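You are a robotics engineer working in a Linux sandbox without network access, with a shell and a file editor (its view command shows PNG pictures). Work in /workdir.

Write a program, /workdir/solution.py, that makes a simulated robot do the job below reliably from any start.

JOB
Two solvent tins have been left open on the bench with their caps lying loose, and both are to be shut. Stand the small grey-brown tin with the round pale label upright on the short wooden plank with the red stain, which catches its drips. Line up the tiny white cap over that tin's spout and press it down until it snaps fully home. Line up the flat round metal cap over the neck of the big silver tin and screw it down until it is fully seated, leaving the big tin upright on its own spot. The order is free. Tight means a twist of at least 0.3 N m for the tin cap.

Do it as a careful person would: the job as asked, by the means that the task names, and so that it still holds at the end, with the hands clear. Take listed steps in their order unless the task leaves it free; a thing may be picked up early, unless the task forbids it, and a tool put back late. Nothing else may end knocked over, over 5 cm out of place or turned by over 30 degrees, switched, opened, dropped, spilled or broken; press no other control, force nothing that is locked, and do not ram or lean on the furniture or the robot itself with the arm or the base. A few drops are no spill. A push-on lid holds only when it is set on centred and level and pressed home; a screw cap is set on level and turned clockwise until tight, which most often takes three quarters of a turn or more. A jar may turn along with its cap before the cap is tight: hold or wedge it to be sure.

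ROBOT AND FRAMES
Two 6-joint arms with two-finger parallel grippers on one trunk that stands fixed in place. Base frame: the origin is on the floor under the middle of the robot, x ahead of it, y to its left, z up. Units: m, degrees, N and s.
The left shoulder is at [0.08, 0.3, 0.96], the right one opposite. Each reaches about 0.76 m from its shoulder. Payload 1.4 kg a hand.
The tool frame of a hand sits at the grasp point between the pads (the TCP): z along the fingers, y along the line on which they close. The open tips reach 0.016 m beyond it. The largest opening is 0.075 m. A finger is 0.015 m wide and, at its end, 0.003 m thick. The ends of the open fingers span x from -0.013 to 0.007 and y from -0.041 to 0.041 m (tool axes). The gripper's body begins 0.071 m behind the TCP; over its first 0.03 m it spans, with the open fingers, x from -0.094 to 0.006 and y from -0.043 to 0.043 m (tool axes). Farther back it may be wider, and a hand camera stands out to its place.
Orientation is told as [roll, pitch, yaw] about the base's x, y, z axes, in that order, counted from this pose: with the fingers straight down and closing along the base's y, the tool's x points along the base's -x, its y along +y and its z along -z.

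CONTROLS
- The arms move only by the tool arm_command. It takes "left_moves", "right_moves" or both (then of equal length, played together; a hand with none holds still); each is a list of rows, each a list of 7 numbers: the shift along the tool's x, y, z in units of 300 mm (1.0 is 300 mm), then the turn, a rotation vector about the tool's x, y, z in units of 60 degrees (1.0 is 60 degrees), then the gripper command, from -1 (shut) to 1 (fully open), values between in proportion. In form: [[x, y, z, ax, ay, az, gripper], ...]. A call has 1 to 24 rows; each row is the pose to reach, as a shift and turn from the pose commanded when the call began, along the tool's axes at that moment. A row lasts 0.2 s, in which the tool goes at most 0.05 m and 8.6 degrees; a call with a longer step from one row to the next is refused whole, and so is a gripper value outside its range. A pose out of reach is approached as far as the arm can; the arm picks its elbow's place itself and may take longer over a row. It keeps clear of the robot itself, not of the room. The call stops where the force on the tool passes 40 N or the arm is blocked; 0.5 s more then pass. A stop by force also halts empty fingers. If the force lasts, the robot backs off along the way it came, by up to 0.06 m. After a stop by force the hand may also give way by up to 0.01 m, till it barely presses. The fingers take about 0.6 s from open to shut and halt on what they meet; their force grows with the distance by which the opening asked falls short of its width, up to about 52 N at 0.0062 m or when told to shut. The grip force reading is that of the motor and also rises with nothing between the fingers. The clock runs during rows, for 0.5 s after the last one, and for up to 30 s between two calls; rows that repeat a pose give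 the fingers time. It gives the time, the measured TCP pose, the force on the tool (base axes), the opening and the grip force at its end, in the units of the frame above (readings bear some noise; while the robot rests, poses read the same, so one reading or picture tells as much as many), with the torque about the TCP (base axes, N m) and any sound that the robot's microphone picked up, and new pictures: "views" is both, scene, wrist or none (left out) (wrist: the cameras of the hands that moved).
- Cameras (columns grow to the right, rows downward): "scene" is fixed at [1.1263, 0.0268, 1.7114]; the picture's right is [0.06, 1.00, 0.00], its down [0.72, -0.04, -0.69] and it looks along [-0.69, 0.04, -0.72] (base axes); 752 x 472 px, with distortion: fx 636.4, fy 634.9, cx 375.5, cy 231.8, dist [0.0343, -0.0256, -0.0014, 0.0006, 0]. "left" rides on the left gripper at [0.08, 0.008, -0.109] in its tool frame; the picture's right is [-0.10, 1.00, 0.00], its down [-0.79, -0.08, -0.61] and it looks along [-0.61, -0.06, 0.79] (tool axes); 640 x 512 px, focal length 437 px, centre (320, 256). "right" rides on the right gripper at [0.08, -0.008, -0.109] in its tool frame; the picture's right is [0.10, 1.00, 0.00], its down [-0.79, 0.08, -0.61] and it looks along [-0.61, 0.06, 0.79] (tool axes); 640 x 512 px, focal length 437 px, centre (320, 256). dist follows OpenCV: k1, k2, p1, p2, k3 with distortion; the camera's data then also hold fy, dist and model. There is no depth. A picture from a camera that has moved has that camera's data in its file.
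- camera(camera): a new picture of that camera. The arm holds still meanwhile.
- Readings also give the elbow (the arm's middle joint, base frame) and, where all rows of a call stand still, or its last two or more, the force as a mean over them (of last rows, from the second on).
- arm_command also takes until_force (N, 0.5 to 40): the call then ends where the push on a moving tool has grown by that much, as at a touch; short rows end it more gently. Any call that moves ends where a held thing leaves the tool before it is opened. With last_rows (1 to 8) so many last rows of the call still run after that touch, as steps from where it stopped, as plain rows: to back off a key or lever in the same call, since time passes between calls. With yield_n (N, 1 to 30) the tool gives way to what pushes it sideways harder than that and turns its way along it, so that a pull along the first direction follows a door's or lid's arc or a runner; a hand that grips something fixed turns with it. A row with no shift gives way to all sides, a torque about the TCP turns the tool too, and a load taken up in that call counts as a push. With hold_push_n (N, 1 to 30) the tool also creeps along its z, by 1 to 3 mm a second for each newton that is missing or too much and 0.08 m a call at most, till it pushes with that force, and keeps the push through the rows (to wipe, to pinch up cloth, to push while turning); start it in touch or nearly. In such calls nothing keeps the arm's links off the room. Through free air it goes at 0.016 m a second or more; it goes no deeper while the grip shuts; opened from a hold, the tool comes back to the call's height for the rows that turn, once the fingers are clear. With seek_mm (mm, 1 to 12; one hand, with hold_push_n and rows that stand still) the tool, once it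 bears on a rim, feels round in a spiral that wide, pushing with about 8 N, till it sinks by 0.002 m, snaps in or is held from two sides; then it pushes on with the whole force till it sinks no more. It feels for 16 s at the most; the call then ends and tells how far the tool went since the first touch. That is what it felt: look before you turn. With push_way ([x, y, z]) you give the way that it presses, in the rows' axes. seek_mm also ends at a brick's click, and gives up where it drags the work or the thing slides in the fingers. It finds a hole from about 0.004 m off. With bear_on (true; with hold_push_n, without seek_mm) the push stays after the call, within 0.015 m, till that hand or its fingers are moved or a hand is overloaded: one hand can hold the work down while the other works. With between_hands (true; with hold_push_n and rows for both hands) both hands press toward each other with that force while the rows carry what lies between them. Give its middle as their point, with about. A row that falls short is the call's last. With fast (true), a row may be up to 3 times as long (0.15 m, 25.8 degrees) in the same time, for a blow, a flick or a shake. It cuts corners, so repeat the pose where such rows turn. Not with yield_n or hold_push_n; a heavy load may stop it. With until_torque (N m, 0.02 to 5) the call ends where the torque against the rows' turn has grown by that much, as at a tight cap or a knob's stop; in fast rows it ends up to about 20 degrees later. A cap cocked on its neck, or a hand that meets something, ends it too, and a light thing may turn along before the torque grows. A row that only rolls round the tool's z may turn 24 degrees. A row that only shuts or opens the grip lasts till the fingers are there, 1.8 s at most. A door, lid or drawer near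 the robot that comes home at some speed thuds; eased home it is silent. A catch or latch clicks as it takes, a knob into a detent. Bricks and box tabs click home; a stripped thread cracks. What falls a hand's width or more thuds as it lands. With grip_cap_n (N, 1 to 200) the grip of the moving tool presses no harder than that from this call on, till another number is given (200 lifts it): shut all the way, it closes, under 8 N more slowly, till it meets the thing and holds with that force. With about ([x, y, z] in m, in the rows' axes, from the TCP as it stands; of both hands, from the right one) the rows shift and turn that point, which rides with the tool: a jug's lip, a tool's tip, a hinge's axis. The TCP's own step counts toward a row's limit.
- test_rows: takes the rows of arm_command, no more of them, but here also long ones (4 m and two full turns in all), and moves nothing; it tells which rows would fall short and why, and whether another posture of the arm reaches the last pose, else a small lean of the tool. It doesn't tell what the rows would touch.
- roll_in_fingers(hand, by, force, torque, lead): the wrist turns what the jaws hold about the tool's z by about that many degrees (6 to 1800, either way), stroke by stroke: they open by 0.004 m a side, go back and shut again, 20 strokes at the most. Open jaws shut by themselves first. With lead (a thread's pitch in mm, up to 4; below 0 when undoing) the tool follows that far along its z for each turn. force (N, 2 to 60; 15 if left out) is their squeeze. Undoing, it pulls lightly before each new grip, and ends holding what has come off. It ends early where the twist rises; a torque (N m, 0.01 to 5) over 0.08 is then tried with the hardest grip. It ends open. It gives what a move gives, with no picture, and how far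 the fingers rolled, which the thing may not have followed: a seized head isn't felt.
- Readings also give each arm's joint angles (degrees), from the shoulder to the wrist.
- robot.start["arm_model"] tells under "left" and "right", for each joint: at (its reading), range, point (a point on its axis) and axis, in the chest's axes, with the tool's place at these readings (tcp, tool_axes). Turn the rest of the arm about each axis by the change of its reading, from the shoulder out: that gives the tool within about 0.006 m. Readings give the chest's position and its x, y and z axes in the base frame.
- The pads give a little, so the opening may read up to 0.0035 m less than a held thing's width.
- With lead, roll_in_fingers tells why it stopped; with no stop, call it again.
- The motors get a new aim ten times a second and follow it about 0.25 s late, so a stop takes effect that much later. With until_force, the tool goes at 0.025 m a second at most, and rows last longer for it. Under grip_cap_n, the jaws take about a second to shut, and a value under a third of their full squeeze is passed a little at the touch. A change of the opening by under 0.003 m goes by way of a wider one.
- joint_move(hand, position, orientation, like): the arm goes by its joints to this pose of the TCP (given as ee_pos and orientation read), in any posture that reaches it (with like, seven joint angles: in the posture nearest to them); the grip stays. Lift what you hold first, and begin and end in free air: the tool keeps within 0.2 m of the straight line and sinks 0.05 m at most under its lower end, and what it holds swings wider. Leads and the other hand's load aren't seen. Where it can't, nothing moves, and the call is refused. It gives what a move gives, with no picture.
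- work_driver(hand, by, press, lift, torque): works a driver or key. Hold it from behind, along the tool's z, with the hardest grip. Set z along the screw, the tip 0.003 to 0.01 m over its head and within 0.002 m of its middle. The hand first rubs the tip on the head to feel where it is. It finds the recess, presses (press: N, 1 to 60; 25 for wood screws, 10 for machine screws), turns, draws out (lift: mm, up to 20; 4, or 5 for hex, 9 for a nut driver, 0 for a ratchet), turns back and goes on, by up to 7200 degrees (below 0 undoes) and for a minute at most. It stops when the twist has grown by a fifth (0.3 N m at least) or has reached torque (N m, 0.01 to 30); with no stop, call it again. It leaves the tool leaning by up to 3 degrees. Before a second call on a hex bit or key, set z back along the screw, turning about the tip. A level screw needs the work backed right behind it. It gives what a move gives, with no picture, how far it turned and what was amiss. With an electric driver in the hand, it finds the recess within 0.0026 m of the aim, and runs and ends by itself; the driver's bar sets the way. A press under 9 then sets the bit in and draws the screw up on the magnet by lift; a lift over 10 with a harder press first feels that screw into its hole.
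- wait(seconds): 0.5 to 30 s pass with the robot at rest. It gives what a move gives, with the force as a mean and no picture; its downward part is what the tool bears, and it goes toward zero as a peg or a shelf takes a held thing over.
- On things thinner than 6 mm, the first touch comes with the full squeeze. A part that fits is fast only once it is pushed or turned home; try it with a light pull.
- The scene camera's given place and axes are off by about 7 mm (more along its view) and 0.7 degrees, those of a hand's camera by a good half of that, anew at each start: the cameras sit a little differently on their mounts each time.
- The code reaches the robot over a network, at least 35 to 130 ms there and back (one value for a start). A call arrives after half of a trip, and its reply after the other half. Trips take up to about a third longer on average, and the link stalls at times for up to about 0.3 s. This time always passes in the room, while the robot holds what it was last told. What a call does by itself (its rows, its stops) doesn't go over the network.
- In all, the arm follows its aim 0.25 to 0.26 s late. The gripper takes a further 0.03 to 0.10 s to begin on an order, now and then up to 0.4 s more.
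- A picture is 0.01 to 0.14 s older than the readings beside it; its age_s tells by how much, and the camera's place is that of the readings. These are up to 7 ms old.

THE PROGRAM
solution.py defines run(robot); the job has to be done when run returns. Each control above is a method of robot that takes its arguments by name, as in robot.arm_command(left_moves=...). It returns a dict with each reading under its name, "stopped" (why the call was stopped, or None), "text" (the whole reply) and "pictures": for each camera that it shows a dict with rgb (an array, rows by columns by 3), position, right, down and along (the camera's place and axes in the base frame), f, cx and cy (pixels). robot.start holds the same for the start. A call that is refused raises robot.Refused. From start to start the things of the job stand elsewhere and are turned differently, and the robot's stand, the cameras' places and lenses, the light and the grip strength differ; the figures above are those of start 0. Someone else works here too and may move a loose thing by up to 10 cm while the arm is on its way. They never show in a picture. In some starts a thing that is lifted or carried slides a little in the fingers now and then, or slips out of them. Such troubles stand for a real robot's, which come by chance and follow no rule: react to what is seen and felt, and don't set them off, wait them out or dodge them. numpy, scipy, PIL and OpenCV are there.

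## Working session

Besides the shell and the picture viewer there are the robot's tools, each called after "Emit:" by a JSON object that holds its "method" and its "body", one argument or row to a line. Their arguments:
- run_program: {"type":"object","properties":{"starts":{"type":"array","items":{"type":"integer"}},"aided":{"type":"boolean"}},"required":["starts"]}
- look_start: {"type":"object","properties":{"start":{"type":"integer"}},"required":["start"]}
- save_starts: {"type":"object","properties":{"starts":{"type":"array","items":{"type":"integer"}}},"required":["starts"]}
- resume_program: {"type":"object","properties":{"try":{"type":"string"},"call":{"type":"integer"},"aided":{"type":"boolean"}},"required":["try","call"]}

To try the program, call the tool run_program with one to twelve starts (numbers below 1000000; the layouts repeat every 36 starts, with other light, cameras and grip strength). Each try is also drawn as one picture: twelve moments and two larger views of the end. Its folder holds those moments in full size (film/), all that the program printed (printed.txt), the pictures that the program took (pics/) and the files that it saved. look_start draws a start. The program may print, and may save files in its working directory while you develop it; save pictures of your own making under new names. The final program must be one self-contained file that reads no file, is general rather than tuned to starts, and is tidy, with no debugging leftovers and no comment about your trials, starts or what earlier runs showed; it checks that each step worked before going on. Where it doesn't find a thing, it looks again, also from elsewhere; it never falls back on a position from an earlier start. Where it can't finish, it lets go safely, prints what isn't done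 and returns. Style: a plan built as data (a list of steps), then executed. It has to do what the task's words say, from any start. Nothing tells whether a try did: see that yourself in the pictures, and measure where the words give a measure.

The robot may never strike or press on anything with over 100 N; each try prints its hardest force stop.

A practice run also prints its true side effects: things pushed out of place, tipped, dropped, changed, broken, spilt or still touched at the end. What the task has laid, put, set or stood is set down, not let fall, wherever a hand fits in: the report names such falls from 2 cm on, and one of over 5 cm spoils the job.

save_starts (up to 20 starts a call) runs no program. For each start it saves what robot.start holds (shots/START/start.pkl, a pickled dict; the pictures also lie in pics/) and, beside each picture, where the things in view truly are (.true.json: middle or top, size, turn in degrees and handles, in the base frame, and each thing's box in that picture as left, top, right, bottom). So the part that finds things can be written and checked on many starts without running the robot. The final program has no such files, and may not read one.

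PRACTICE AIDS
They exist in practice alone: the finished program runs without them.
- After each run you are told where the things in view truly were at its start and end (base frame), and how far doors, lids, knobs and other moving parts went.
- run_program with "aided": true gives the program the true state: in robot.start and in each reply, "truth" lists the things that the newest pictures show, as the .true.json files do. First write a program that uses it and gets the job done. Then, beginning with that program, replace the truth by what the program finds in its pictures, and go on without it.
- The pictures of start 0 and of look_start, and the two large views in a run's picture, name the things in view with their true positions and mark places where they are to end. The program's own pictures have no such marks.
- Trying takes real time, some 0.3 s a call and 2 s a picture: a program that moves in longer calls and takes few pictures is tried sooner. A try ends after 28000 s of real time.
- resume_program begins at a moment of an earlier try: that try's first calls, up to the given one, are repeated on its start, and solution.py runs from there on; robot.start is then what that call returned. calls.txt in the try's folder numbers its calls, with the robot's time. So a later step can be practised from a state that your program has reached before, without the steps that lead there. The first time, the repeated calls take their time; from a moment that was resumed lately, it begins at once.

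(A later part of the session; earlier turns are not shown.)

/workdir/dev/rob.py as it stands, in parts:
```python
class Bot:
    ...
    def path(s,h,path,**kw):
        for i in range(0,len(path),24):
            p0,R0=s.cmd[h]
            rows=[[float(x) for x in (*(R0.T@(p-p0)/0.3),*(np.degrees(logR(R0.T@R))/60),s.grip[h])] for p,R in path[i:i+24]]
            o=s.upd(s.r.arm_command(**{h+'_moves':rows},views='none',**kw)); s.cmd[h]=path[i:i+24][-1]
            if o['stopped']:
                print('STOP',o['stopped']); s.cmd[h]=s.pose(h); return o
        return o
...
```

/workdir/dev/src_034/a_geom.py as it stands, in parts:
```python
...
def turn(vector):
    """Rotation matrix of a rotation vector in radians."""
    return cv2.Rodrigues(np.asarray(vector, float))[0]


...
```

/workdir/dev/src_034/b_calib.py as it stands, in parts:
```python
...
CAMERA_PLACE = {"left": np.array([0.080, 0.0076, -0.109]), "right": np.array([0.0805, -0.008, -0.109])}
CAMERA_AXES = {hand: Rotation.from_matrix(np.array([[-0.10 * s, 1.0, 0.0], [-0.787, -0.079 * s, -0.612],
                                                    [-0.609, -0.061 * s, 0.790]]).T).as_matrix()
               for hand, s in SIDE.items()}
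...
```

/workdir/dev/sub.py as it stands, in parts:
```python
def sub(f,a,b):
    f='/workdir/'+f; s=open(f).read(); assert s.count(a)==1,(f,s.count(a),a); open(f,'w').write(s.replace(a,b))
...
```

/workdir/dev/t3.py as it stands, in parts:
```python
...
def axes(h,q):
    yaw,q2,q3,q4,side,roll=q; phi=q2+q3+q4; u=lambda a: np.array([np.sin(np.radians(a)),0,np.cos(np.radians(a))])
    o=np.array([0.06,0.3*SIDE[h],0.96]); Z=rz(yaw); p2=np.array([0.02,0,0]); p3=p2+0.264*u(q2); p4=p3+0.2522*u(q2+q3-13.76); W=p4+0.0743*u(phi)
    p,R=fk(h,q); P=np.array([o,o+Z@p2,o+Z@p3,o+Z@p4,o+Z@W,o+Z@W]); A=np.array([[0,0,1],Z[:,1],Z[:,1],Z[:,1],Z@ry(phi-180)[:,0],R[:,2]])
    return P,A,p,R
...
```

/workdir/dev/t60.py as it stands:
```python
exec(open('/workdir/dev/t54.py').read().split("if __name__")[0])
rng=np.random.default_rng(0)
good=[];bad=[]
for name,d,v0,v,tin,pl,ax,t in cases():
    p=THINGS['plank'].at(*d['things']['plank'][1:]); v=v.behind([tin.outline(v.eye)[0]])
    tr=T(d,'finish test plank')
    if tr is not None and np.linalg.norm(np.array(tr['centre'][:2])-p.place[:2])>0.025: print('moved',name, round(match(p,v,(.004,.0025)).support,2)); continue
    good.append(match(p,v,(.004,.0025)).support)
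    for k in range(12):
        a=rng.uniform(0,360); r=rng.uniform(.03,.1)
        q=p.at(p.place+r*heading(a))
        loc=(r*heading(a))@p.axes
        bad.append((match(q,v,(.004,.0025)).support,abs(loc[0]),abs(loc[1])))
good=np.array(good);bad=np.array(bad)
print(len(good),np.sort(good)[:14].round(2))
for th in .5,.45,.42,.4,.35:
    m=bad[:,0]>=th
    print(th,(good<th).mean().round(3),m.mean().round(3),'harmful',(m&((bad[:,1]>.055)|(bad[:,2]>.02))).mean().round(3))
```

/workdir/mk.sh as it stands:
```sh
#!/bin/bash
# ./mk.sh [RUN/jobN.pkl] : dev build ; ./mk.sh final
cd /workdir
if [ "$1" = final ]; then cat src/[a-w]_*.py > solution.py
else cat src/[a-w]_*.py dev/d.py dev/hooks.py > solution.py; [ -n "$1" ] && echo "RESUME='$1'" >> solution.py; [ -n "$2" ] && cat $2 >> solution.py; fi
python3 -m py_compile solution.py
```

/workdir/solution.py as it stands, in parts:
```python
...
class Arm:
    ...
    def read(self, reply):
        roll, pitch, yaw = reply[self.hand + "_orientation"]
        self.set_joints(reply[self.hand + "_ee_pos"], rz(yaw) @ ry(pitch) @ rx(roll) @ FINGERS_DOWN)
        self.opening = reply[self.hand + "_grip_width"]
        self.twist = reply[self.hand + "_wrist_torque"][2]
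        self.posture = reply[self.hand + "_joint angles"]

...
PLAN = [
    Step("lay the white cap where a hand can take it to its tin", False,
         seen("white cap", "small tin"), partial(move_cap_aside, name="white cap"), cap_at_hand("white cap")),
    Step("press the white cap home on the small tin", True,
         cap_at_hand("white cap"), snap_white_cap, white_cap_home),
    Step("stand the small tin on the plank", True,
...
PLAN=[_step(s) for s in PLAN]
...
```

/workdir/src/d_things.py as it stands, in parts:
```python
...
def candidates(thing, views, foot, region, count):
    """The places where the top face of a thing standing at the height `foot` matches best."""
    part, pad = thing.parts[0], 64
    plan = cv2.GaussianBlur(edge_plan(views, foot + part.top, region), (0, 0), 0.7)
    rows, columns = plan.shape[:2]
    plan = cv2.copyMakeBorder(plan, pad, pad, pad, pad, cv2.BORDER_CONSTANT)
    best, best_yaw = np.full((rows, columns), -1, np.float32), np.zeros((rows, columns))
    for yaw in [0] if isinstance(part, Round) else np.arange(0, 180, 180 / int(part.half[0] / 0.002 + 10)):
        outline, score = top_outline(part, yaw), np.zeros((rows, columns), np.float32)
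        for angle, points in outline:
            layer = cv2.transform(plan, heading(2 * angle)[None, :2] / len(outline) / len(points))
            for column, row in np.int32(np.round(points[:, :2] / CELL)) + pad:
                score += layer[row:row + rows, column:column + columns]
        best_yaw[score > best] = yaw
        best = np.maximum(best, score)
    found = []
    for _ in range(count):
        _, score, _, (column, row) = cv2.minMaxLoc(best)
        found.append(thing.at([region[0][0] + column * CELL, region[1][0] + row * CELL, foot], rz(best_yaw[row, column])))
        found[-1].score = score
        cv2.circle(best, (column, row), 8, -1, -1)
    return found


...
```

```bash
cd /workdir && cat src/a_geom.py src/b_calib.py src/c_view.py
```

```text
import copy
from collections import Counter, namedtuple
from contextlib import suppress
from functools import partial
from itertools import product

import cv2
import numpy as np
from scipy.linalg import block_diag
from scipy.sparse import coo_matrix
from scipy.sparse.csgraph import connected_components
from scipy.spatial.transform import Rotation

# ---------------------------------------------------------------- geometry

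UP = np.array([0.0, 0.0, 1.0])
FINGERS_DOWN = np.diag([-1.0, 1.0, -1.0])


def turn(vector):
    """Rotation matrix of a rotation vector in radians."""
    return cv2.Rodrigues(np.asarray(vector, float))[0]


def turn_of(rotation):
    """Rotation vector, in degrees, of a rotation matrix."""
    return Rotation.from_matrix(rotation).as_rotvec(degrees=True)


def rx(degrees):
    return turn([np.radians(degrees), 0, 0])


def ry(degrees):
    return turn([0, np.radians(degrees), 0])


def rz(degrees):
    return turn([0, 0, np.radians(degrees)])


def aim(yaw, pitch, roll=0.0):
    """Tool axes with the fingers raised by `pitch` from straight down, toward the bearing `yaw`."""
    return rz(yaw) @ ry(-pitch) @ FINGERS_DOWN @ rz(roll)


def heading(yaw):
    return rz(yaw)[:, 0]


def bearing(vector):
    return float(np.degrees(np.arctan2(vector[1], vector[0])))


def wrap(angle, period=360.0):
    return (angle + period / 2) % period - period / 2


def unit(vectors):
    return vectors / np.maximum(np.linalg.norm(vectors, axis=-1, keepdims=True), 1e-12)


def skew(v):
    return np.cross(np.eye(3), v[..., None, :])


# ---------------------------------------------------------------- arm kinematics

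SIDE = {"left": 1, "right": -1}
UPPER_ARM, FOREARM, FOREARM_BEND, WRIST = 0.264, 0.2522, 13.76, 0.0743
TCP_FROM_WRIST = np.array([0.044, 0.0, 0.166])
JOINT_LOW = np.array([-120, -85, 27, -85, -84, -114])
JOINT_HIGH = np.array([120, 112, 172, 86, 84, 114])


def arm_root(hand):
    return np.array([0.06, 0.3 * SIDE[hand], 0.96])


def forward(hand, q):
    """TCP place, tool axes, joint points and joint axes for six joint angles in degrees."""
    swing, pitch = rz(q[0]), q[1] + q[2] + q[3]
    links = [[0, 0, 0], [0.02, 0, 0], UPPER_ARM * ry(q[1])[:, 2],
             FOREARM * ry(q[1] + q[2] - FOREARM_BEND)[:, 2], WRIST * ry(pitch)[:, 2], [0, 0, 0]]
    points = arm_root(hand) + np.cumsum(links, axis=0) @ swing.T
    wrist = swing @ ry(pitch - 180)
    axes = wrist @ rx(q[4]) @ FINGERS_DOWN @ rz(q[5])
    joint_axes = np.array([UP, swing[:, 1], swing[:, 1], swing[:, 1], wrist[:, 0], axes[:, 2]])
    return points[5] + axes @ TCP_FROM_WRIST, axes, points, joint_axes


def inverse(hand, place, axes):
    """The elbow-up joint angles for a tool pose; out of reach they lie beyond the joints' ranges."""
    wrist = np.asarray(place) - axes @ TCP_FROM_WRIST - arm_root(hand)
    swing = bearing(wrist)
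    local = rz(-swing) @ axes
    side = np.degrees(np.arcsin(np.clip(local[1, 2], -1, 1)))
    pitch = wrap(np.degrees(np.arctan2(local[0, 2], local[2, 2])) - 120) + 120
    out = np.hypot(wrist[0], wrist[1]) - 0.02 - WRIST * np.sin(np.radians(pitch))
    up = wrist[2] - WRIST * np.cos(np.radians(pitch))
    cosine = (out ** 2 + up ** 2 - UPPER_ARM ** 2 - FOREARM ** 2) / (2 * UPPER_ARM * FOREARM)
    bend = np.arccos(np.clip(cosine, -1, 1))
    shoulder = np.degrees(np.arctan2(out, up) - np.arctan2(FOREARM * np.sin(bend), UPPER_ARM + FOREARM * cosine))
    elbow = np.degrees(bend) + FOREARM_BEND
    roll = bearing(((ry(pitch - 180) @ rx(side) @ FINGERS_DOWN).T @ local)[:, 0])
    return np.array([swing, shoulder, elbow, pitch - shoulder - elbow, side, roll])


def margin(q):
    """Degrees left to the nearest end of a joint's range."""
    return float(min((q - JOINT_LOW).min(), (JOINT_HIGH - q).min()))


def jacobian(hand, q, point):
    """Shift of a point on the hand and turn of the hand for a radian at each joint (6 x 6)."""
    _, _, points, axes = forward(hand, q)
    return np.vstack([np.cross(axes, point - points).T, axes.T])


def gravity_torques(hand, q):
    _, tool, points, axes = forward(hand, q)
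    masses = [(1, 1.5, (points[1] + points[2]) / 2), (2, 1.0, (points[2] + points[3]) / 2),
              (3, 0.8, points[4]), (5, 0.7, points[4] + 0.06 * tool[:, 2])]
    return np.array([sum(axes[j] @ np.cross(at - points[j], -9.8 * mass * UP)
                         for link, mass, at in masses if link >= j) for j in range(6)])


# ---------------------------------------------------------------- self-calibration

CAMERA_PLACE = {"left": np.array([0.080, 0.0076, -0.109]), "right": np.array([0.0805, -0.008, -0.109])}
CAMERA_AXES = {hand: Rotation.from_matrix(np.array([[-0.10 * s, 1.0, 0.0], [-0.787, -0.079 * s, -0.612],
                                                    [-0.609, -0.061 * s, 0.790]]).T).as_matrix()
               for hand, s in SIDE.items()}
FLEX = np.array([0.0, 0.043, 0.04, 0.25, 0.85, 0.0])  # degrees per N m of the arm's own weight
BACKLASH = np.array([0.14, 0.02, 0.01, 0.01, 0.07, 0.04])
# Expected size of each unknown of an arm: joint offsets (degrees), the camera's shift (mm) and turn (degrees),
# the root's shift (mm) and lean (degrees).
ERROR_SPREAD = np.r_[1.0, 0.5, 0.6, 2.5, 2.0, 2.5, [3.0] * 3, [0.3] * 3, 8.0, 8.0, 4.0, 0.5, 0.5]
JITTER = np.array([0.0003] * 3 + [0.0008] * 3)  # what is left over in a single picture (m, radians)
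BENCH_REGION = ((0.35, 0.85), (-0.55, 0.55))


class Calibration:
    """Errors of the joint readings and camera mounts, found from how the room shifts between pictures."""

    def __init__(self):
        self.errors = {hand: np.zeros(len(ERROR_SPREAD)) for hand in SIDE}
        self.bench = None
        self.landmarks = np.zeros((0, 3))
        self.descriptors = np.zeros((0, 128), np.float32)

    def joint_error(self, hand, q, slack):
        return self.errors[hand][:6] + FLEX * gravity_torques(hand, q) - BACKLASH * slack

    def mount(self, hand):
        errors = self.errors[hand]
        return CAMERA_PLACE[hand] + errors[6:9] / 1000, turn(np.radians(errors[9:12])) @ CAMERA_AXES[hand]

    def root(self, hand):
        errors = self.errors[hand]
        return arm_root(hand) + errors[12:15] / 1000, turn(np.radians([*errors[15:], 0]))

    def true_pose(self, hand, q, slack):
        place, axes = forward(hand, q + self.joint_error(hand, q, slack))[:2]
        root, lean = self.root(hand)
        return root + lean @ (place - arm_root(hand)), lean @ axes

    def joints_for(self, hand, pose, slack=0.0):
        """What the joints read when the tool truly has this pose."""
        root, lean = self.root(hand)
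        q = inverse(hand, arm_root(hand) + (pose[0] - root) @ lean, lean.T @ pose[1])
        return q - self.joint_error(hand, q, slack)

    def place_view(self, view, nudge=np.zeros(6)):
        """Set the camera and tool poses of a picture; returns how they change with the arm's unknowns."""
        place, axes = self.true_pose(view.hand, view.q, view.slack)
        offset, mount_axes = self.mount(view.hand)
        view.eye = place + axes @ offset + nudge[:3]
        view.tool_axes = turn(nudge[3:]) @ axes
        view.axes = view.tool_axes @ mount_axes
        view.tcp = view.eye - view.tool_axes @ offset
        by_lean = np.vstack([-skew(view.eye - arm_root(view.hand)), np.eye(3)])[:, :2]
        return np.hstack([np.radians(jacobian(view.hand, view.q + self.errors[view.hand][:6], view.eye)),
                          block_diag(axes / 1000, np.radians(axes)), np.eye(6, 3) / 1000, np.radians(by_lean)])

    def fit(self, views):
        """Bundle adjustment over all the pictures, with the bench top held level."""
        seen_in, track, rays, descriptors = match_views(views)
        count, each = len(views), len(ERROR_SPREAD)
        if len(track) < 30 * count:
            return False
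        spread = np.r_[ERROR_SPREAD, ERROR_SPREAD, np.tile(JITTER, count), 0.02]
        unknowns = np.zeros(len(spread))
        points, level = None, None
        for step in range(16):
            self.errors = {"left": unknowns[:each], "right": unknowns[each:2 * each]}
            chain = np.hstack([np.zeros((6 * count, 2 * each)), np.eye(6 * count), np.zeros((6 * count, 1))])
            for i, view in enumerate(views):
                first = 0 if view.hand == "left" else each
                chain[6 * i:6 * i + 6, first:first + each] = self.place_view(view, unknowns[2 * each + 6 * i:][:6])
            eyes = np.array([view.eye for view in views])[seen_in]
            axes = np.array([view.axes for view in views])[seen_in]
            if step in (0, 3, 6):
                points = triangulate(eyes, np.einsum("nij,nj->ni", axes, np.c_[rays, np.ones(len(rays))]), track)
            miss, by_point, by_camera = reproject(points[track], eyes, axes, rays)
            weight = 4 / (1 + (miss ** 2).sum(1) / max(0.7, 30 * 0.5 ** step) ** 2)
            by_unknown = by_camera @ chain.reshape(count, 6, -1)[seen_in]
            gather = coo_matrix((weight, (track, np.arange(len(track))))).tocsr()
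            turned = by_point.transpose(0, 2, 1)
            own = (gather @ (turned @ by_point).reshape(-1, 9)).reshape(-1, 3, 3) + 10 * np.eye(3)
            pull = gather @ np.einsum("nij,nj->ni", turned, miss)
            cross = (gather @ (turned @ by_unknown).reshape(len(track), -1)).reshape(len(points), 3, -1)
            flat = (by_unknown * np.sqrt(weight)[:, None, None]).reshape(-1, len(spread))
            normal = flat.T @ flat + np.diag(spread ** -2)
            slope = flat.T @ (miss * np.sqrt(weight)[:, None]).ravel() + unknowns / spread ** 2
            if step >= 9:
                near = in_region(points, BENCH_REGION)
                level = densest(points[near, 2]) if level is None else level
                height = points[:, 2] - level - unknowns[-1]
                hold = near / 0.002 ** 2 / (1 + (height / 0.0015) ** 2) ** 2
                own[:, 2, 2] += hold
                pull[:, 2] += hold * height
                cross[:, 2, -1] -= hold
                normal[-1, -1] += hold.sum()
                slope[-1] -= hold @ height
            own = np.linalg.inv(own)
            reduced = (own @ cross).reshape(-1, len(spread))
            change = -np.linalg.solve(normal - cross.reshape(-1, len(spread)).T @ reduced,
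                                      slope - reduced.T @ pull.ravel())
            unknowns = unknowns + change
            points = points - np.einsum("nij,nj->ni", own, pull + cross @ change)
        good = np.linalg.norm(miss, axis=1) < 1.0
        good &= (np.bincount(track, good)[track] >= 3) & (np.trace(own, axis1=1, axis2=2)[track] < 0.01 ** 2)
        for view in views:
            view.mask_fingers(self.mount(view.hand))
        self.bench = level + unknowns[-1]
        self.landmarks, self.descriptors = points[track[good]], descriptors[good]
        return good.sum() > 20 * count

    def register(self, view):
        """Place a new picture by the joint readings, then trim its pose to the landmarks that it shows."""
        self.place_view(view)
        view.mask_fingers(self.mount(view.hand))
        if not len(self.landmarks):
            return
        rays, descriptors = view.features()
        pixels, depth = view.project(self.landmarks)
        visible = np.where((depth > 0.08) & view.shows(pixels))[0]
        if len(visible) < 20 or len(rays) < 20:
            return
        likeness = descriptors @ self.descriptors[visible].T
        best = visible[likeness.argmax(1)]
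        sure = (likeness.max(1) > 0.9) & (np.linalg.norm(pixels[best] - view.centre - rays * view.f, axis=1) < 12)
        points, rays, nudge = self.landmarks[best[sure]], rays[sure], np.zeros(6)
        spread = JITTER * [2, 2, 2, 3, 3, 3]
        for scale in (6, 3, 1.5, 1, 1) if len(points) >= 12 else ():
            miss, _, by_camera = reproject(points, view.eye[None], view.axes[None], rays)
            weight = 1 / (1 + (miss ** 2).sum(1) / scale ** 2) ** 2
            normal = np.einsum("n,nij,nik->jk", weight, by_camera, by_camera) + np.diag(spread ** -2)
            nudge -= np.linalg.solve(normal, np.einsum("n,nij,ni->j", weight, by_camera, miss) + nudge / spread ** 2)
            self.place_view(view, nudge)


def in_region(points, region):
    (x0, x1), (y0, y1) = region
    return (points[:, 0] > x0) & (points[:, 0] < x1) & (points[:, 1] > y0) & (points[:, 1] < y1)


def densest(values, width=0.004):
    values = np.sort(values)
    start = np.argmax(np.searchsorted(values, values + width) - np.arange(len(values)))
    return values[start] + width / 2


def triangulate(eyes, directions, track):
    directions = unit(directions)
    across = np.eye(3) - directions[:, :, None] * directions[:, None, :]
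    normal, right = np.zeros((track.max() + 1, 3, 3)), np.zeros((track.max() + 1, 3, 1))
    np.add.at(normal, track, across)
    np.add.at(right, track, across @ eyes[:, :, None])
    return np.linalg.solve(normal + 1e-9 * np.eye(3), right)[:, :, 0]


def reproject(points, eyes, axes, rays, focal=437.0):
    """Pixel error of each sighting, and its change with the point and with the camera's shift and turn."""
    sight = points - eyes
    local = (sight[:, None, :] @ axes)[:, 0]
    depth = np.maximum(local[:, 2:], 0.05)
    lens = np.concatenate([np.tile(np.eye(2), (len(local), 1, 1)), -(local[:, :2] / depth)[:, :, None]], axis=2)
    by_point = (focal / depth)[:, :, None] * lens @ axes.transpose(0, 2, 1)
    return (local[:, :2] / depth - rays) * focal, by_point, np.concatenate([-by_point, by_point @ skew(sight)], axis=2)


def match_views(views):
    """Features seen in three or more pictures: picture number, track number, ray and descriptor of each sighting."""
    features = [view.features() for view in views]
    first = np.cumsum([0] + [len(rays) for rays, _ in features])
    links = [np.zeros((0, 2), int)]
    for i, (rays, descriptors) in enumerate(features):
        for j, (other_rays, other_descriptors) in enumerate(features[:i]):
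            if views[i].axes[:, 2] @ views[j].axes[:, 2] < 0.45 or min(len(rays), len(other_rays)) < 20:
                continue
            likeness = descriptors @ other_descriptors.T
            rows, best = np.arange(len(rays)), likeness.argmax(1)
            top = likeness[rows, best]
            mutual = likeness.max(0)[best] <= top
            likeness[rows, best] = 0
            sure = np.where(mutual & (1 - top < 0.64 * (1 - likeness.max(1))))[0]
            if len(sure) < 15:
                continue
            agree = cv2.findEssentialMat(rays[sure], other_rays[best[sure]], np.eye(3),
                                         cv2.USAC_FAST, 0.999, 1 / views[i].f)[1]
            if agree is not None and np.count_nonzero(agree) >= 15:
                sure = sure[agree.ravel() > 0]
                links.append(np.c_[first[i] + sure, first[j] + best[sure]])
    links = np.vstack(links)
    label = connected_components(coo_matrix((np.ones(len(links)), links.T), (first[-1],) * 2), False)[1]
    seen_in = np.repeat(np.arange(len(views)), np.diff(first))
    sightings = np.bincount(label)
    pictures = np.bincount(np.unique(np.c_[label, seen_in], axis=0)[:, 0])
    keep = ((sightings >= 3) & (sightings == pictures))[label]
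    return (seen_in[keep], np.unique(label[keep], return_inverse=True)[1],
            np.vstack([rays for rays, _ in features])[keep], np.vstack([d for _, d in features])[keep])


# ---------------------------------------------------------------- pictures

# Cross-sections of a finger in the tool frame: z, the span in x, the thickness.
FINGER_SECTIONS = [(0.0165, -0.012, 0.005, 0.003), (-0.015, -0.036, 0.007, 0.009), (-0.065, -0.09, 0.007, 0.03)]
FINGER = [np.array([[x, y, z] for z, back, front, thick in FINGER_SECTIONS[k:k + 2]
                    for x in (back, front) for y in (-0.0003, thick)]) for k in (0, 1)]
GRIPPER_BODY = np.array([[x, y, z] for x in (-0.095, 0.007) for y in (-0.06, 0.06) for z in (-0.064, -0.08)])
TIP = np.array([0.0065, 0.0, 0.0145])  # the corner of the fingertips that is lowest when they are pitched
PAD = np.array([0.002, 0.0, 0.010])  # a point well inside the pads, next to that corner


def finger_parts(opening, side):
    return [(part + [0, opening / 2, 0]) * [1, side, 1] for part in FINGER]


class View:
    """A picture of a hand's camera with the readings that place it."""

    def __init__(self, hand, picture, q, slack, opening):
        self.hand, self.q, self.slack, self.opening = hand, q, slack, opening
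        self.rgb = np.ascontiguousarray(picture["rgb"], np.uint8)
        self.f = picture["f"]
        self.centre = np.array([picture["cx"], picture["cy"]]) - 0.5
        self.eye = self.axes = self.tcp = self.tool_axes = self.free = None
        self._features = self._slopes = None

    def mask_fingers(self, mount):
        """Mark the pixels that the own gripper leaves free."""
        self.free = np.ones(self.rgb.shape[:2], np.uint8)
        for part in finger_parts(self.opening, 1) + finger_parts(self.opening, -1) + [GRIPPER_BODY]:
            local = (part - mount[0]) @ mount[1]
            self.cover(local[:, :2] / local[:, 2:] * self.f + self.centre)

    def cover(self, pixels):
        cv2.fillConvexPoly(self.free, cv2.convexHull(np.int32(np.round(np.clip(pixels, -9999, 9999)))), 0)

    def behind(self, solids):
        """The same picture without the parts that some solids, each given by its corners, hide."""
        self.slopes()
        view = copy.copy(self)
        view.free = self.free.copy()
        for corners in solids:
            view.cover(self.project(corners)[0])
        return view

    def whole(self):
        """The same picture with the own fingers left in."""
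        view = self.behind([])
        view.free[:] = 1
        return view

    def project(self, points):
        local = (points - self.eye) @ self.axes
        return local[..., :2] / np.maximum(local[..., 2:], 1e-3) * self.f + self.centre, local[..., 2]

    def shows(self, pixels):
        height, width = self.free.shape
        return (pixels[..., 0] > 2) & (pixels[..., 0] < width - 3) & (pixels[..., 1] > 2) & (pixels[..., 1] < height - 3)

    def features(self):
        if self._features is None:
            grey = cv2.cvtColor(self.rgb, cv2.COLOR_RGB2GRAY)
            clear = cv2.erode(self.free, np.ones((25, 25), np.uint8))
            spots, descriptors = cv2.SIFT_create(1400, contrastThreshold=0.02).detectAndCompute(grey, clear)
            if descriptors is None:
                descriptors = np.zeros((0, 128), np.float32)
            rays = (np.array([spot.pt for spot in spots]).reshape(-1, 2) - 0.25 - self.centre) / self.f
            self._features = rays, np.sqrt(descriptors / np.maximum(descriptors.sum(1, keepdims=True), 1))
        return self._features

    def clear(self, pixels):
        """Whether pixels lie in the picture and beside the own fingers."""
        inside = self.shows(pixels)
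        columns, rows = np.int32(pixels * inside[..., None]).T
        return inside & (self.free[rows, columns].T > 0)

    def slopes(self):
        """Change of each colour per pixel, to the right and downward."""
        if self._slopes is None:
            smooth = cv2.GaussianBlur(np.float32(self.rgb), (0, 0), 0.6)
            self._slopes = np.dstack([cv2.Scharr(smooth, -1, dx, 1 - dx) / 32 for dx in (1, 0)])
        return self._slopes
```

```bash
cd /workdir && cat src/e_arm.py
```

```text
# ---------------------------------------------------------------- moving the arms

STIFFNESS = np.array([80.0, 80.0, 80.0, 10.0, 10.0, 10.0])  # N m per radian of lag at each joint
FRICTION_LAG = np.array([0.2, 0.6, 0.35, 0.42, 0.3, 0.3])  # degrees that a moving joint trails its command
STILL = np.array([0.04, 0.05, 0.05, 0.08, 0.1, 0.1])  # changes of a joint too small to ask for
STEADY_LAG, BRIEF_LAG = 8.0, 21.0  # degrees of lag that a joint bears for long, and for a moment
NO_JOINTS = np.zeros(6, bool)
WIDEST = 0.075


class Trouble(Exception):
    """A step did not go as planned."""


def between(start, end, share):
    """The pose at a share of the straight way between two poses."""
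    return (start[0] + share * (end[0] - start[0]),
            turn(share * np.radians(turn_of(end[1] @ start[1].T))) @ start[1])


def row_count(start, end):
    """How many rows the way between two poses takes at nearly the highest speed."""
    return max(np.linalg.norm(end[0] - start[0]) / 0.033, np.linalg.norm(turn_of(end[1] @ start[1].T)) / 6.5)


def straight(start, end, speed):
    count = int(row_count(start, end) / speed) + 1
    return [between(start, end, (k + 1) / count) for k in range(count)]


def told_camera(picture):
    axes = np.array([picture["right"], picture["down"], picture["along"]]).T
    return np.array(picture["position"]), Rotation.from_matrix(axes).as_matrix()


class Arm:
    """One arm, told where to go in true poses. Its commands lead the joints by the lag learnt for each direction."""

    def __init__(self, rig, hand):
        self.rig, self.hand = rig, hand
        self.q, self.slack = np.zeros(6), np.zeros(6)
        self.read(rig.robot.start)
        self.command, self.grip, self.held = self.q, 1.0, None
        self.way = np.ones(6, int)
        self.lag = np.array([-FRICTION_LAG, FRICTION_LAG])
        self.goal = self.pose()
        place, axes = forward(hand, self.q)[:2]
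        eye, eye_axes = told_camera(rig.robot.start["pictures"][hand])
        self.told_mount = (place - eye) @ eye_axes, eye_axes.T @ axes

    def read(self, reply):
        roll, pitch, yaw = reply[self.hand + "_orientation"]
        self.set_joints(reply[self.hand + "_ee_pos"], rz(yaw) @ ry(pitch) @ rx(roll) @ FINGERS_DOWN)
        self.opening = reply[self.hand + "_grip_width"]
        self.twist = reply[self.hand + "_wrist_torque"][2]
        self.posture = reply[self.hand + "_joint angles"]

    def set_joints(self, place, axes):
        q = inverse(self.hand, place, axes)
        self.q, self.slack = q, np.clip(self.slack + (q - self.q) / np.maximum(BACKLASH, 0.07), -1, 1)

    def pose(self):
        return self.rig.calibration.true_pose(self.hand, self.q, self.slack)

    def joints_for(self, pose):
        return self.rig.calibration.joints_for(self.hand, pose)

    def pressing(self, q, force, most=STEADY_LAG):
        """The lag at each joint with which the fingertips press down with a force, as far as the wrist bears it."""
        place, axes = forward(self.hand, q)[:2]
        lag = -np.degrees(force * jacobian(self.hand, q, place + axes @ PAD)[2] / STIFFNESS)
        return lag / max(1.0, np.abs(lag).max() / most)

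    def load(self):
        return 0.0 if self.held is None else WEIGHT[self.held.name]

    def commands(self, path, speed, force=0.0):
        """A command for each row along a list of true poses."""
        wanted = [self.joints_for(pose) for pose in path]
        if min(margin(q) for q in wanted) < -3:
            raise Trouble(f"the {self.hand} arm does not reach there")
        here = self.q - BACKLASH * self.slack
        last_moved, commands = here, []
        for start, end in zip([here] + wanted, wanted):
            length = max(row_count(forward(self.hand, start), forward(self.hand, end)), np.abs(end - start).max() / 6)
            for q in np.linspace(start, end, int(length / speed) + 2)[1:]:
                moving = np.abs(q - last_moved) > STILL
                self.way, last_moved = np.where(moving, q > last_moved, self.way), np.where(moving, q, last_moved)
                lead = BACKLASH * (2 * self.way - 1) + self.lag[self.way, range(6)]
                commands.append(q + lead + self.pressing(q, force - self.load()))
        self.goal = path[-1]
        return commands

    def rows(self, commands):
        place, axes = forward(self.hand, self.command)[:2]
        poses = [forward(self.hand, q)[:2] for q in commands]
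        return [np.r_[(to - place) @ axes / 0.3, turn_of(axes.T @ to_axes) / 60, self.grip].tolist()
                for to, to_axes in poses]

    def follow(self, path, speed=0.5, free=True, force=0.0, keep=NO_JOINTS):
        """Go through true poses, pressing down with `force` and leaving the joints in `keep` as they are.
        After a move that meets nothing, the lag of the joints is learnt."""
        before = self.joints_for(self.pose())
        self.rig.play({self: [np.where(keep, self.command, q) for q in self.commands(path, speed, force)]})
        if free and not force:
            moved = (np.abs(self.joints_for(self.goal) - before) > STILL) & ~keep
            lag = np.clip(self.command - self.q + self.pressing(self.q, self.load()), -2.5 * FRICTION_LAG, 2.5 * FRICTION_LAG)
            self.lag[self.way, range(6)] += 0.3 * moved * (lag - self.lag[self.way, range(6)])

    def line(self, place, axes=None, speed=0.5, **how):
        end = np.asarray(place, float), self.goal[1] if axes is None else axes
        self.follow(straight(self.goal, end, speed), 2 * speed, **how)

    def shift(self, by, speed=0.5, **how):
        self.line(self.goal[0] + by, speed=speed, **how)

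    def settle(self, across=0.0015, height=0.0015):
        for _ in range(3):
            miss = self.pose()[0] - self.goal[0]
            if np.hypot(*miss[:2]) < across and abs(miss[2]) < height:
                break
            self.follow([self.goal])

    def press(self, force):
        """Press down for a moment."""
        lag = self.pressing(self.q, force, BRIEF_LAG)
        self.rig.play({self: [self.command + share * lag for share in (0.25, 0.5, 1, 1, 0.5, 0)]})

    def open_to(self, width):
        self.grip = 2 * min(width, WIDEST) / WIDEST - 1
        self.rig.play({self: [self.command]})

    def shut(self, force):
        self.grip = -1.0
        self.rig.play({self: [self.command] * 4}, grip_cap_n=force)

    def carried(self, pose=None):
        """The thing in the hand, where it is now or with the hand in some other pose."""
        place, axes = pose or self.pose()
        return self.held.at(place + axes @ self.held.place, axes @ self.held.axes)

    def hold(self, thing):
        place, axes = self.pose()
        self.held = thing.at((thing.place - place) @ axes, axes.T @ thing.axes)

    def look(self):
        picture = self.rig.robot.camera(camera=self.hand)["pictures"][self.hand]
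        eye, eye_axes = told_camera(picture)
        self.set_joints(eye + eye_axes @ self.told_mount[0], eye_axes @ self.told_mount[1])
        view = View(self.hand, picture, self.q, self.slack, self.opening)
        self.rig.calibration.register(view)
        return view

    def anchor(self, q):
        """Go to joint angles by a call that names the pose outright, so that the command is known again."""
        place, axes = forward(self.hand, q)[:2]
        self.command = q
        self.rig.call(self.rig.robot.joint_move, hand=self.hand, position=place.tolist(), like=self.posture,
                      orientation=Rotation.from_matrix(axes @ FINGERS_DOWN).as_euler("xyz", degrees=True).tolist())
        self.goal = self.pose()


class Rig:
    """The robot with its two arms."""

    def __init__(self, robot):
        self.robot = robot
        self.calibration = Calibration()
        self.sounds = []
        self.arms = {hand: Arm(self, hand) for hand in SIDE}

    def call(self, control, **arguments):
        try:
            reply = control(**arguments)
        except self.robot.Refused as refusal:
            raise Trouble(f"a move was refused: {refusal}") from refusal
        for arm in self.arms.values():
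            arm.read(reply)
        self.sounds += [line for line in reply["text"].splitlines() if line.startswith("heard")]
        return reply

    def play(self, commands, **options):
        """Run commands on one arm or on both at once, with rows put in where a step would be too long."""
        paths = {}
        for arm, path in commands.items():
            paths[arm] = [q for start, end in zip([arm.command] + path, path) for q in np.linspace(
                start, end, int(0.8 * row_count(forward(arm.hand, start), forward(arm.hand, end))) + 2)[1:]]
        length = max(len(path) for path in paths.values())
        for first in range(0, length, 24):
            parts = {arm: (path + path[-1:] * length)[first:min(first + 24, length)] for arm, path in paths.items()}
            moves = {arm.hand + "_moves": arm.rows(part) for arm, part in parts.items()}
            for arm, part in parts.items():
                arm.command = part[-1]
            stopped = self.call(self.robot.arm_command, views="none", **moves, **options)["stopped"]
            if stopped:
                for arm in paths:
                    arm.anchor(arm.q)
                raise Trouble(f"a move was stopped: {stopped}")
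```

```bash
cd /workdir && ./mk.sh final && wc -l solution.py && (python3 -m pyflakes solution.py 2>&1 | head; true) && awk 'length>130{print FILENAME": "FNR": "length}' solution.py; awk '{if(length>m)m=length}END{print "max line",m}' solution.py; grep -n -i -E "truth|open\(|pickle|\.load|trial|start [0-9]|run [0-9]|debug|TODO|imwrite|print\(" solution.py; python3 - <<'EOF'
import ast,re,collections
src=open('/workdir/solution.py').read()
t=ast.parse(src)
names=set()
for n in ast.walk(t):
    if isinstance(n,(ast.FunctionDef,ast.ClassDef)): names.add(n.name)
for n in t.body:
    if isinstance(n,ast.Assign):
        for x in ast.walk(n.targets[0]):
            if isinstance(x,ast.Name): names.add(x.id)
    if isinstance(n,(ast.Import,ast.ImportFrom)):
        for a in n.names: names.add(a.asname or a.name)
for n in ast.walk(t):
    if isinstance(n,ast.Attribute) and isinstance(n.ctx,ast.Store): names.add(n.attr)
for k in sorted(names):
    c=len(re.findall(r'\b'+k+r'\b',src))
    if c<2: print('unused',k)
# unused locals / args
for f in ast.walk(t):
    if isinstance(f,ast.FunctionDef):
        st=set();ld=set()
        for n in ast.walk(f):
            if isinstance(n,ast.Name): (st if isinstance(n.ctx,ast.Store) else ld).add(n.id)
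        for a in f.args.args: st.add(a.arg)
        u=st-ld-{'_','self'}
        if u: print(f.name,u)
# attributes stored but never loaded
st={n.attr for n in ast.walk(t) if isinstance(n,ast.Attribute) and isinstance(n.ctx,ast.Store)}
ld={n.attr for n in ast.walk(t) if isinstance(n,ast.Attribute) and isinstance(n.ctx,ast.Load)}
print('attr never read',st-ld)
EOF
head -20 solution.py
```

```text
1700 solution.py
python3.13: No module named pyflakes
max line 130
795:                commands.append(q + lead + self.pressing(q, force - self.load()))
812:            lag = np.clip(self.command - self.q + self.pressing(self.q, self.load()), -2.5 * FRICTION_LAG, 2.5 * FRICTION_LAG)
1674:        print(f"Trouble with '{name}': {trouble}.")
1697:            print(f"Not found: the {name}.")
1700:            print(f"Not done: {step.name}.")
edges {'eye'}
attr never read {'score', 'tcp'}
import copy
from collections import Counter, namedtuple
from contextlib import suppress
from functools import partial
from itertools import product

import cv2
import numpy as np
from scipy.linalg import block_diag
from scipy.sparse import coo_matrix
from scipy.sparse.csgraph import connected_components
from scipy.spatial.transform import Rotation

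# ---------------------------------------------------------------- geometry

UP = np.array([0.0, 0.0, 1.0])
FINGERS_DOWN = np.diag([-1.0, 1.0, -1.0])


def turn(vector):
```

```bash
cd /workdir && grep -n -E "\.tcp|tool_axes|\.score" src/*.py dev/d.py dev/hooks.py dev/lib.py dev/summ.py dev/mock.py; cat dev/sub.py; cat dev/hooks.py
```

```text
src/b_calib.py:54:        view.tool_axes = turn(nudge[3:]) @ axes
src/b_calib.py:55:        view.axes = view.tool_axes @ mount_axes
src/b_calib.py:56:        view.tcp = view.eye - view.tool_axes @ offset
src/c_view.py:26:        self.eye = self.axes = self.tcp = self.tool_axes = self.free = None
src/d_things.py:91:        found[-1].score = score
dev/d.py:6:    return {k:x for k,x in v.__dict__.items() if k in ('hand','q','slack','opening','f','centre','eye','axes','tcp','tool_axes')}|{'png':cv2.imencode('.png',v.rgb)[1]}
dev/d.py:9:    for k in ('eye','axes','tcp','tool_axes'): setattr(v,k,d[k])
dev/d.py:10:    o=(v.eye-v.tcp)@v.tool_axes; v.mask_fingers((o,v.tool_axes.T@v.axes))
def sub(f,a,b):
    f='/workdir/'+f; s=open(f).read(); assert s.count(a)==1,(f,s.count(a),a); open(f,'w').write(s.replace(a,b))
def subdef(f,name,new):
    """replace a top-level def or a method by its name"""
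    import re
    f='/workdir/'+f; s=open(f).read(); m=re.search(r'^( *)def '+name+r'\(.*?(?=\n+(?:\1(?:def |class |@)|\S)|\n*\Z)',s,re.S|re.M); assert m,name
    open(f,'w').write(s[:m.start()]+new.strip('\n')+s[m.end():])


# ---- dev hooks
import sys, traceback
JOB=[None]
def _n(): return JOB[0].rig.robot.n if JOB[0] else 0
def P(*a): print(f"{_n()}[{JOB[0].rig.robot.last['t']:.0f}]",*a,flush=True)
def _wrap(owner,name,before=None,after=None):
    f=owner[name] if isinstance(owner,dict) else getattr(owner,name)
    def g(*a,**k):
        if before: before(*a,**k)
        r=f(*a,**k)
        if after: after(r,*a,**k)
        return r
    g.__name__=name
    if isinstance(owner,dict): owner[name]=g
    else: setattr(owner,name,g)
def mm(x): return (np.asarray(x)*1000).round(1)
def pitch_of(R): return round(float(np.degrees(np.arccos(-R[2,2]))))
def tpack(t): return None if t is None else (t.name,t.place,t.axes)
def tun(t): return None if t is None else THINGS[t[0]].at(t[1],t[2])
def _look(v,arm):
    j=JOB[0]; v.n=_n(); d=vdump(v); d['things']={n:tpack(t) for n,t in j.things.items()}; d['arms']={a.hand:(a.pose(),a.opening,tpack(a.held)) for a in j.arms}; d['truth']=j.rig.robot.last.get('truth'); d['caller']=sys._getframe(2).f_code.co_name
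    d['state']=jstate(j)
    pickle.dump(d,open(f'v{v.n:03d}_{arm.hand}.pkl','wb'))
NOPNG=False
def jsave(job):
    pickle.dump(dict(start=job.rig.robot.start,cal=job.rig.calibration.__dict__),open('base.pkl','wb')) if not os.path.exists('base.pkl') else None
    pickle.dump(dict(state=jstate(job)),open(f'job{_n()}.pkl','wb'))
def jstate(job):
    return dict(n=_n(),arms={a.hand:{k:(tpack(v) if k=='held' else v) for k,v in a.__dict__.items() if k!='rig'} for a in job.arms},
           things={n:tpack(t) for n,t in job.things.items()},job={k:(tpack(v) if k=='spot' else v) for k,v in job.__dict__.items() if k not in('rig','arms','things')})
def jload(robot,path):
    d=pickle.load(open('/workdir/runs/'+path,'rb')); d=d if 'cal' in d else d['state']|pickle.load(open('/workdir/runs/'+os.path.dirname(path)+'/base.pkl','rb')); spy=Spy(robot,d['n']); spy.start=d['start']; job=Job(spy); job.rig.calibration.__dict__.update(d['cal'])
    for a in job.arms: a.__dict__.update(d['arms'][a.hand]); a.held=tun(a.held)
    job.things={n:tun(t) for n,t in d['things'].items()}; job.__dict__.update(d['job']); job.spot=tun(job.spot); return job
def truth_line(*names):
    j=JOB[0]; return ' '.join(f"{n}:{[v for k,v in (tr(j.rig,n) or {}).items()]}" for n in names if tr(j.rig,n))
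G=globals()
_wrap(Job,'__init__',after=lambda r,j,robot: JOB.__setitem__(0,j))
_wrap(Arm,'look',after=_look)
_wrap(Room,'look_round',after=lambda r,j: P('FOUND bench',round(j.bench or 0,4),'edge',round(j.edge or 0,3),'; '.join(f"{n} {mm(t.place).round()} {bearing(t.axes[:,0]):.0f} s{t.support:.2f}" for n,t in j.things.items())))
_wrap(G,'match',after=lambda r,t,v,reach: reach[1]==.02 or P('    match',v.hand[0],getattr(v,'n',0),t.name,mm(across_sight(v,t.place)@(r.place-t.place)),f's{r.support:.2f}'))
_wrap(G,'move_in',before=lambda j,a,n,p: P('move_in',a.hand,n,mm(p[0]).round(),'yaw',round(yaw_of(p)),'pitch',pitch_of(p[1]),'margin',round(margin(a.joints_for(p)))))
_wrap(G,'grasp',after=lambda r,a,n: P('  grasp',n,a.opening,'F',a.rig.robot.last[a.hand+'_grip_force'],'dp',mm(a.pose()[0]-a.goal[0])))
_wrap(G,'cap_offset',after=lambda r,j,a,*x: P('  OFFSET',mm(r@rz(yaw_of(a.goal))),'dp',mm((a.pose()[0]-a.goal[0])@rz(yaw_of(a.goal))),'roll',round(float(np.degrees(a.goal[1][2,1])),1),truth_line('spout cap' if a.held.name=='white cap' else 'tin cap')))
_wrap(G,'swing_in_fingers',after=lambda r,j,a: P('  SWING',r,truth_line('naphtha tin')))
_wrap(G,'choose_stroke',after=lambda r,*a: P('  stroke',r))
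_wrap(G,'release',before=lambda j,a,*x: P('  release',a.hand))
_wrap(G,'slide_big_tin',before=lambda j,t: P('SLIDE to',mm(t.place).round(),round(bearing(t.axes[:,0]))))
_wrap(Room,'watch',after=lambda r,j,a,p,s: P('  watch',a.hand,mm(a.goal[0]).round(),'yaw',round(yaw_of(a.goal)),'pitch',pitch_of(a.goal[1])))
def _follow(r,a,path,speed=.5,free=True,force=0.,keep=None):
    if force or not free: P('    ~',a.hand[0],'F',force,'yaw',round(yaw_of(a.goal)),'dp',mm(a.pose()[0]-a.goal[0]),'dR',turn_of(a.pose()[1]@a.goal[1].T).round(1),'T',a.twist,'w',a.opening,'f',a.rig.robot.last[a.hand+'_contact_force'])
_wrap(Arm,'follow',after=_follow)
_wrap(Arm,'press',after=lambda r,a,f: P('    press',f,mm(a.pose()[0]-a.goal[0])))
def _step(s):
    def act(job): jsave(job); P('STEP',s.name); s.action(job)
    return s._replace(action=act)
PLAN=[_step(s) for s in PLAN]
_run=run
def run(robot):
    so=sys.stdout; sys.stdout=open('log.txt','w')
    try:
        if RESUME: G.get('experiment',carry_out)(jload(robot,RESUME))
        else: _run(Spy(robot))
    except BaseException: traceback.print_exc(file=sys.stdout); raise
    finally:
        sys.stdout.close(); sys.stdout=so
        print('\n'.join(l.strip()[:130] for l in open('log.txt') if l.startswith(('Trouble','Not ','Cannot','EXP'))))
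RESUME=None
def attempt(job,name,action):
    try: action(job)
    except Exception as trouble:
        print(f"Trouble with '{name}': {trouble}.")
        if not isinstance(trouble,Trouble): traceback.print_exc(file=sys.stdout)
        let_go(job); return False
    return True
```

```bash
cd /workdir && cp -r src dev/src_043 && python3 - <<'EOF'
import sys; sys.path.insert(0,'dev')
from sub import *
sub('src/b_calib.py','''        view.tool_axes = turn(nudge[3:]) @ axes
        view.axes = view.tool_axes @ mount_axes
        view.tcp = view.eye - view.tool_axes @ offset
''','''        view.axes = turn(nudge[3:]) @ axes @ mount_axes
''')
sub('src/b_calib.py','"""Set the camera and tool poses of a picture; returns how they change with the arm\'s unknowns."""','"""Set the camera\'s pose of a picture; returns how it changes with the arm\'s unknowns."""')
sub('src/c_view.py','self.eye = self.axes = self.tcp = self.tool_axes = self.free = None','self.eye = self.axes = self.free = None')
sub('src/d_things.py','''        _, score, _, (column, row) = cv2.minMaxLoc(best)
''','''        column, row = cv2.minMaxLoc(best)[3]
''')
sub('src/d_things.py','''        found[-1].score = score
''','')
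s=open('src/a_geom.py').read()
doc='''"""Shut two solvent tins: snap the white cap on the small one and stand it on the plank, screw the metal cap on the big one.

The hands' cameras first tour the bench. Those pictures calibrate the arms, and the outlines of the things are fitted
to them. Each cap is lined up by sight, with the free hand's camera looking on from the side. The steps are listed in
PLAN, at the end; after each of them the robot looks round again to see what is done.
"""
'''
open('src/a_geom.py','w').write(doc+s)
sub('dev/d.py',"    return {k:x for k,x in v.__dict__.items()","    v.tool_axes=v.axes@CAMERA_AXES[v.hand].T; v.tcp=v.eye-v.tool_axes@CAMERA_PLACE[v.hand]\n    return {k:x for k,x in v.__dict__.items()")
EOF
./mk.sh final && tail -95 solution.py | head -5 && awk '{if(length>m)m=length}END{print "max line",m}' solution.py
```

```text
    spot = job.spot or tin
    return np.linalg.norm(tin.place - spot.place) < 0.012 and abs(wrap(bearing(tin.axes[:, 0]) - bearing(spot.axes[:, 0]))) < 10


def return_big_tin(job):
max line 130
```

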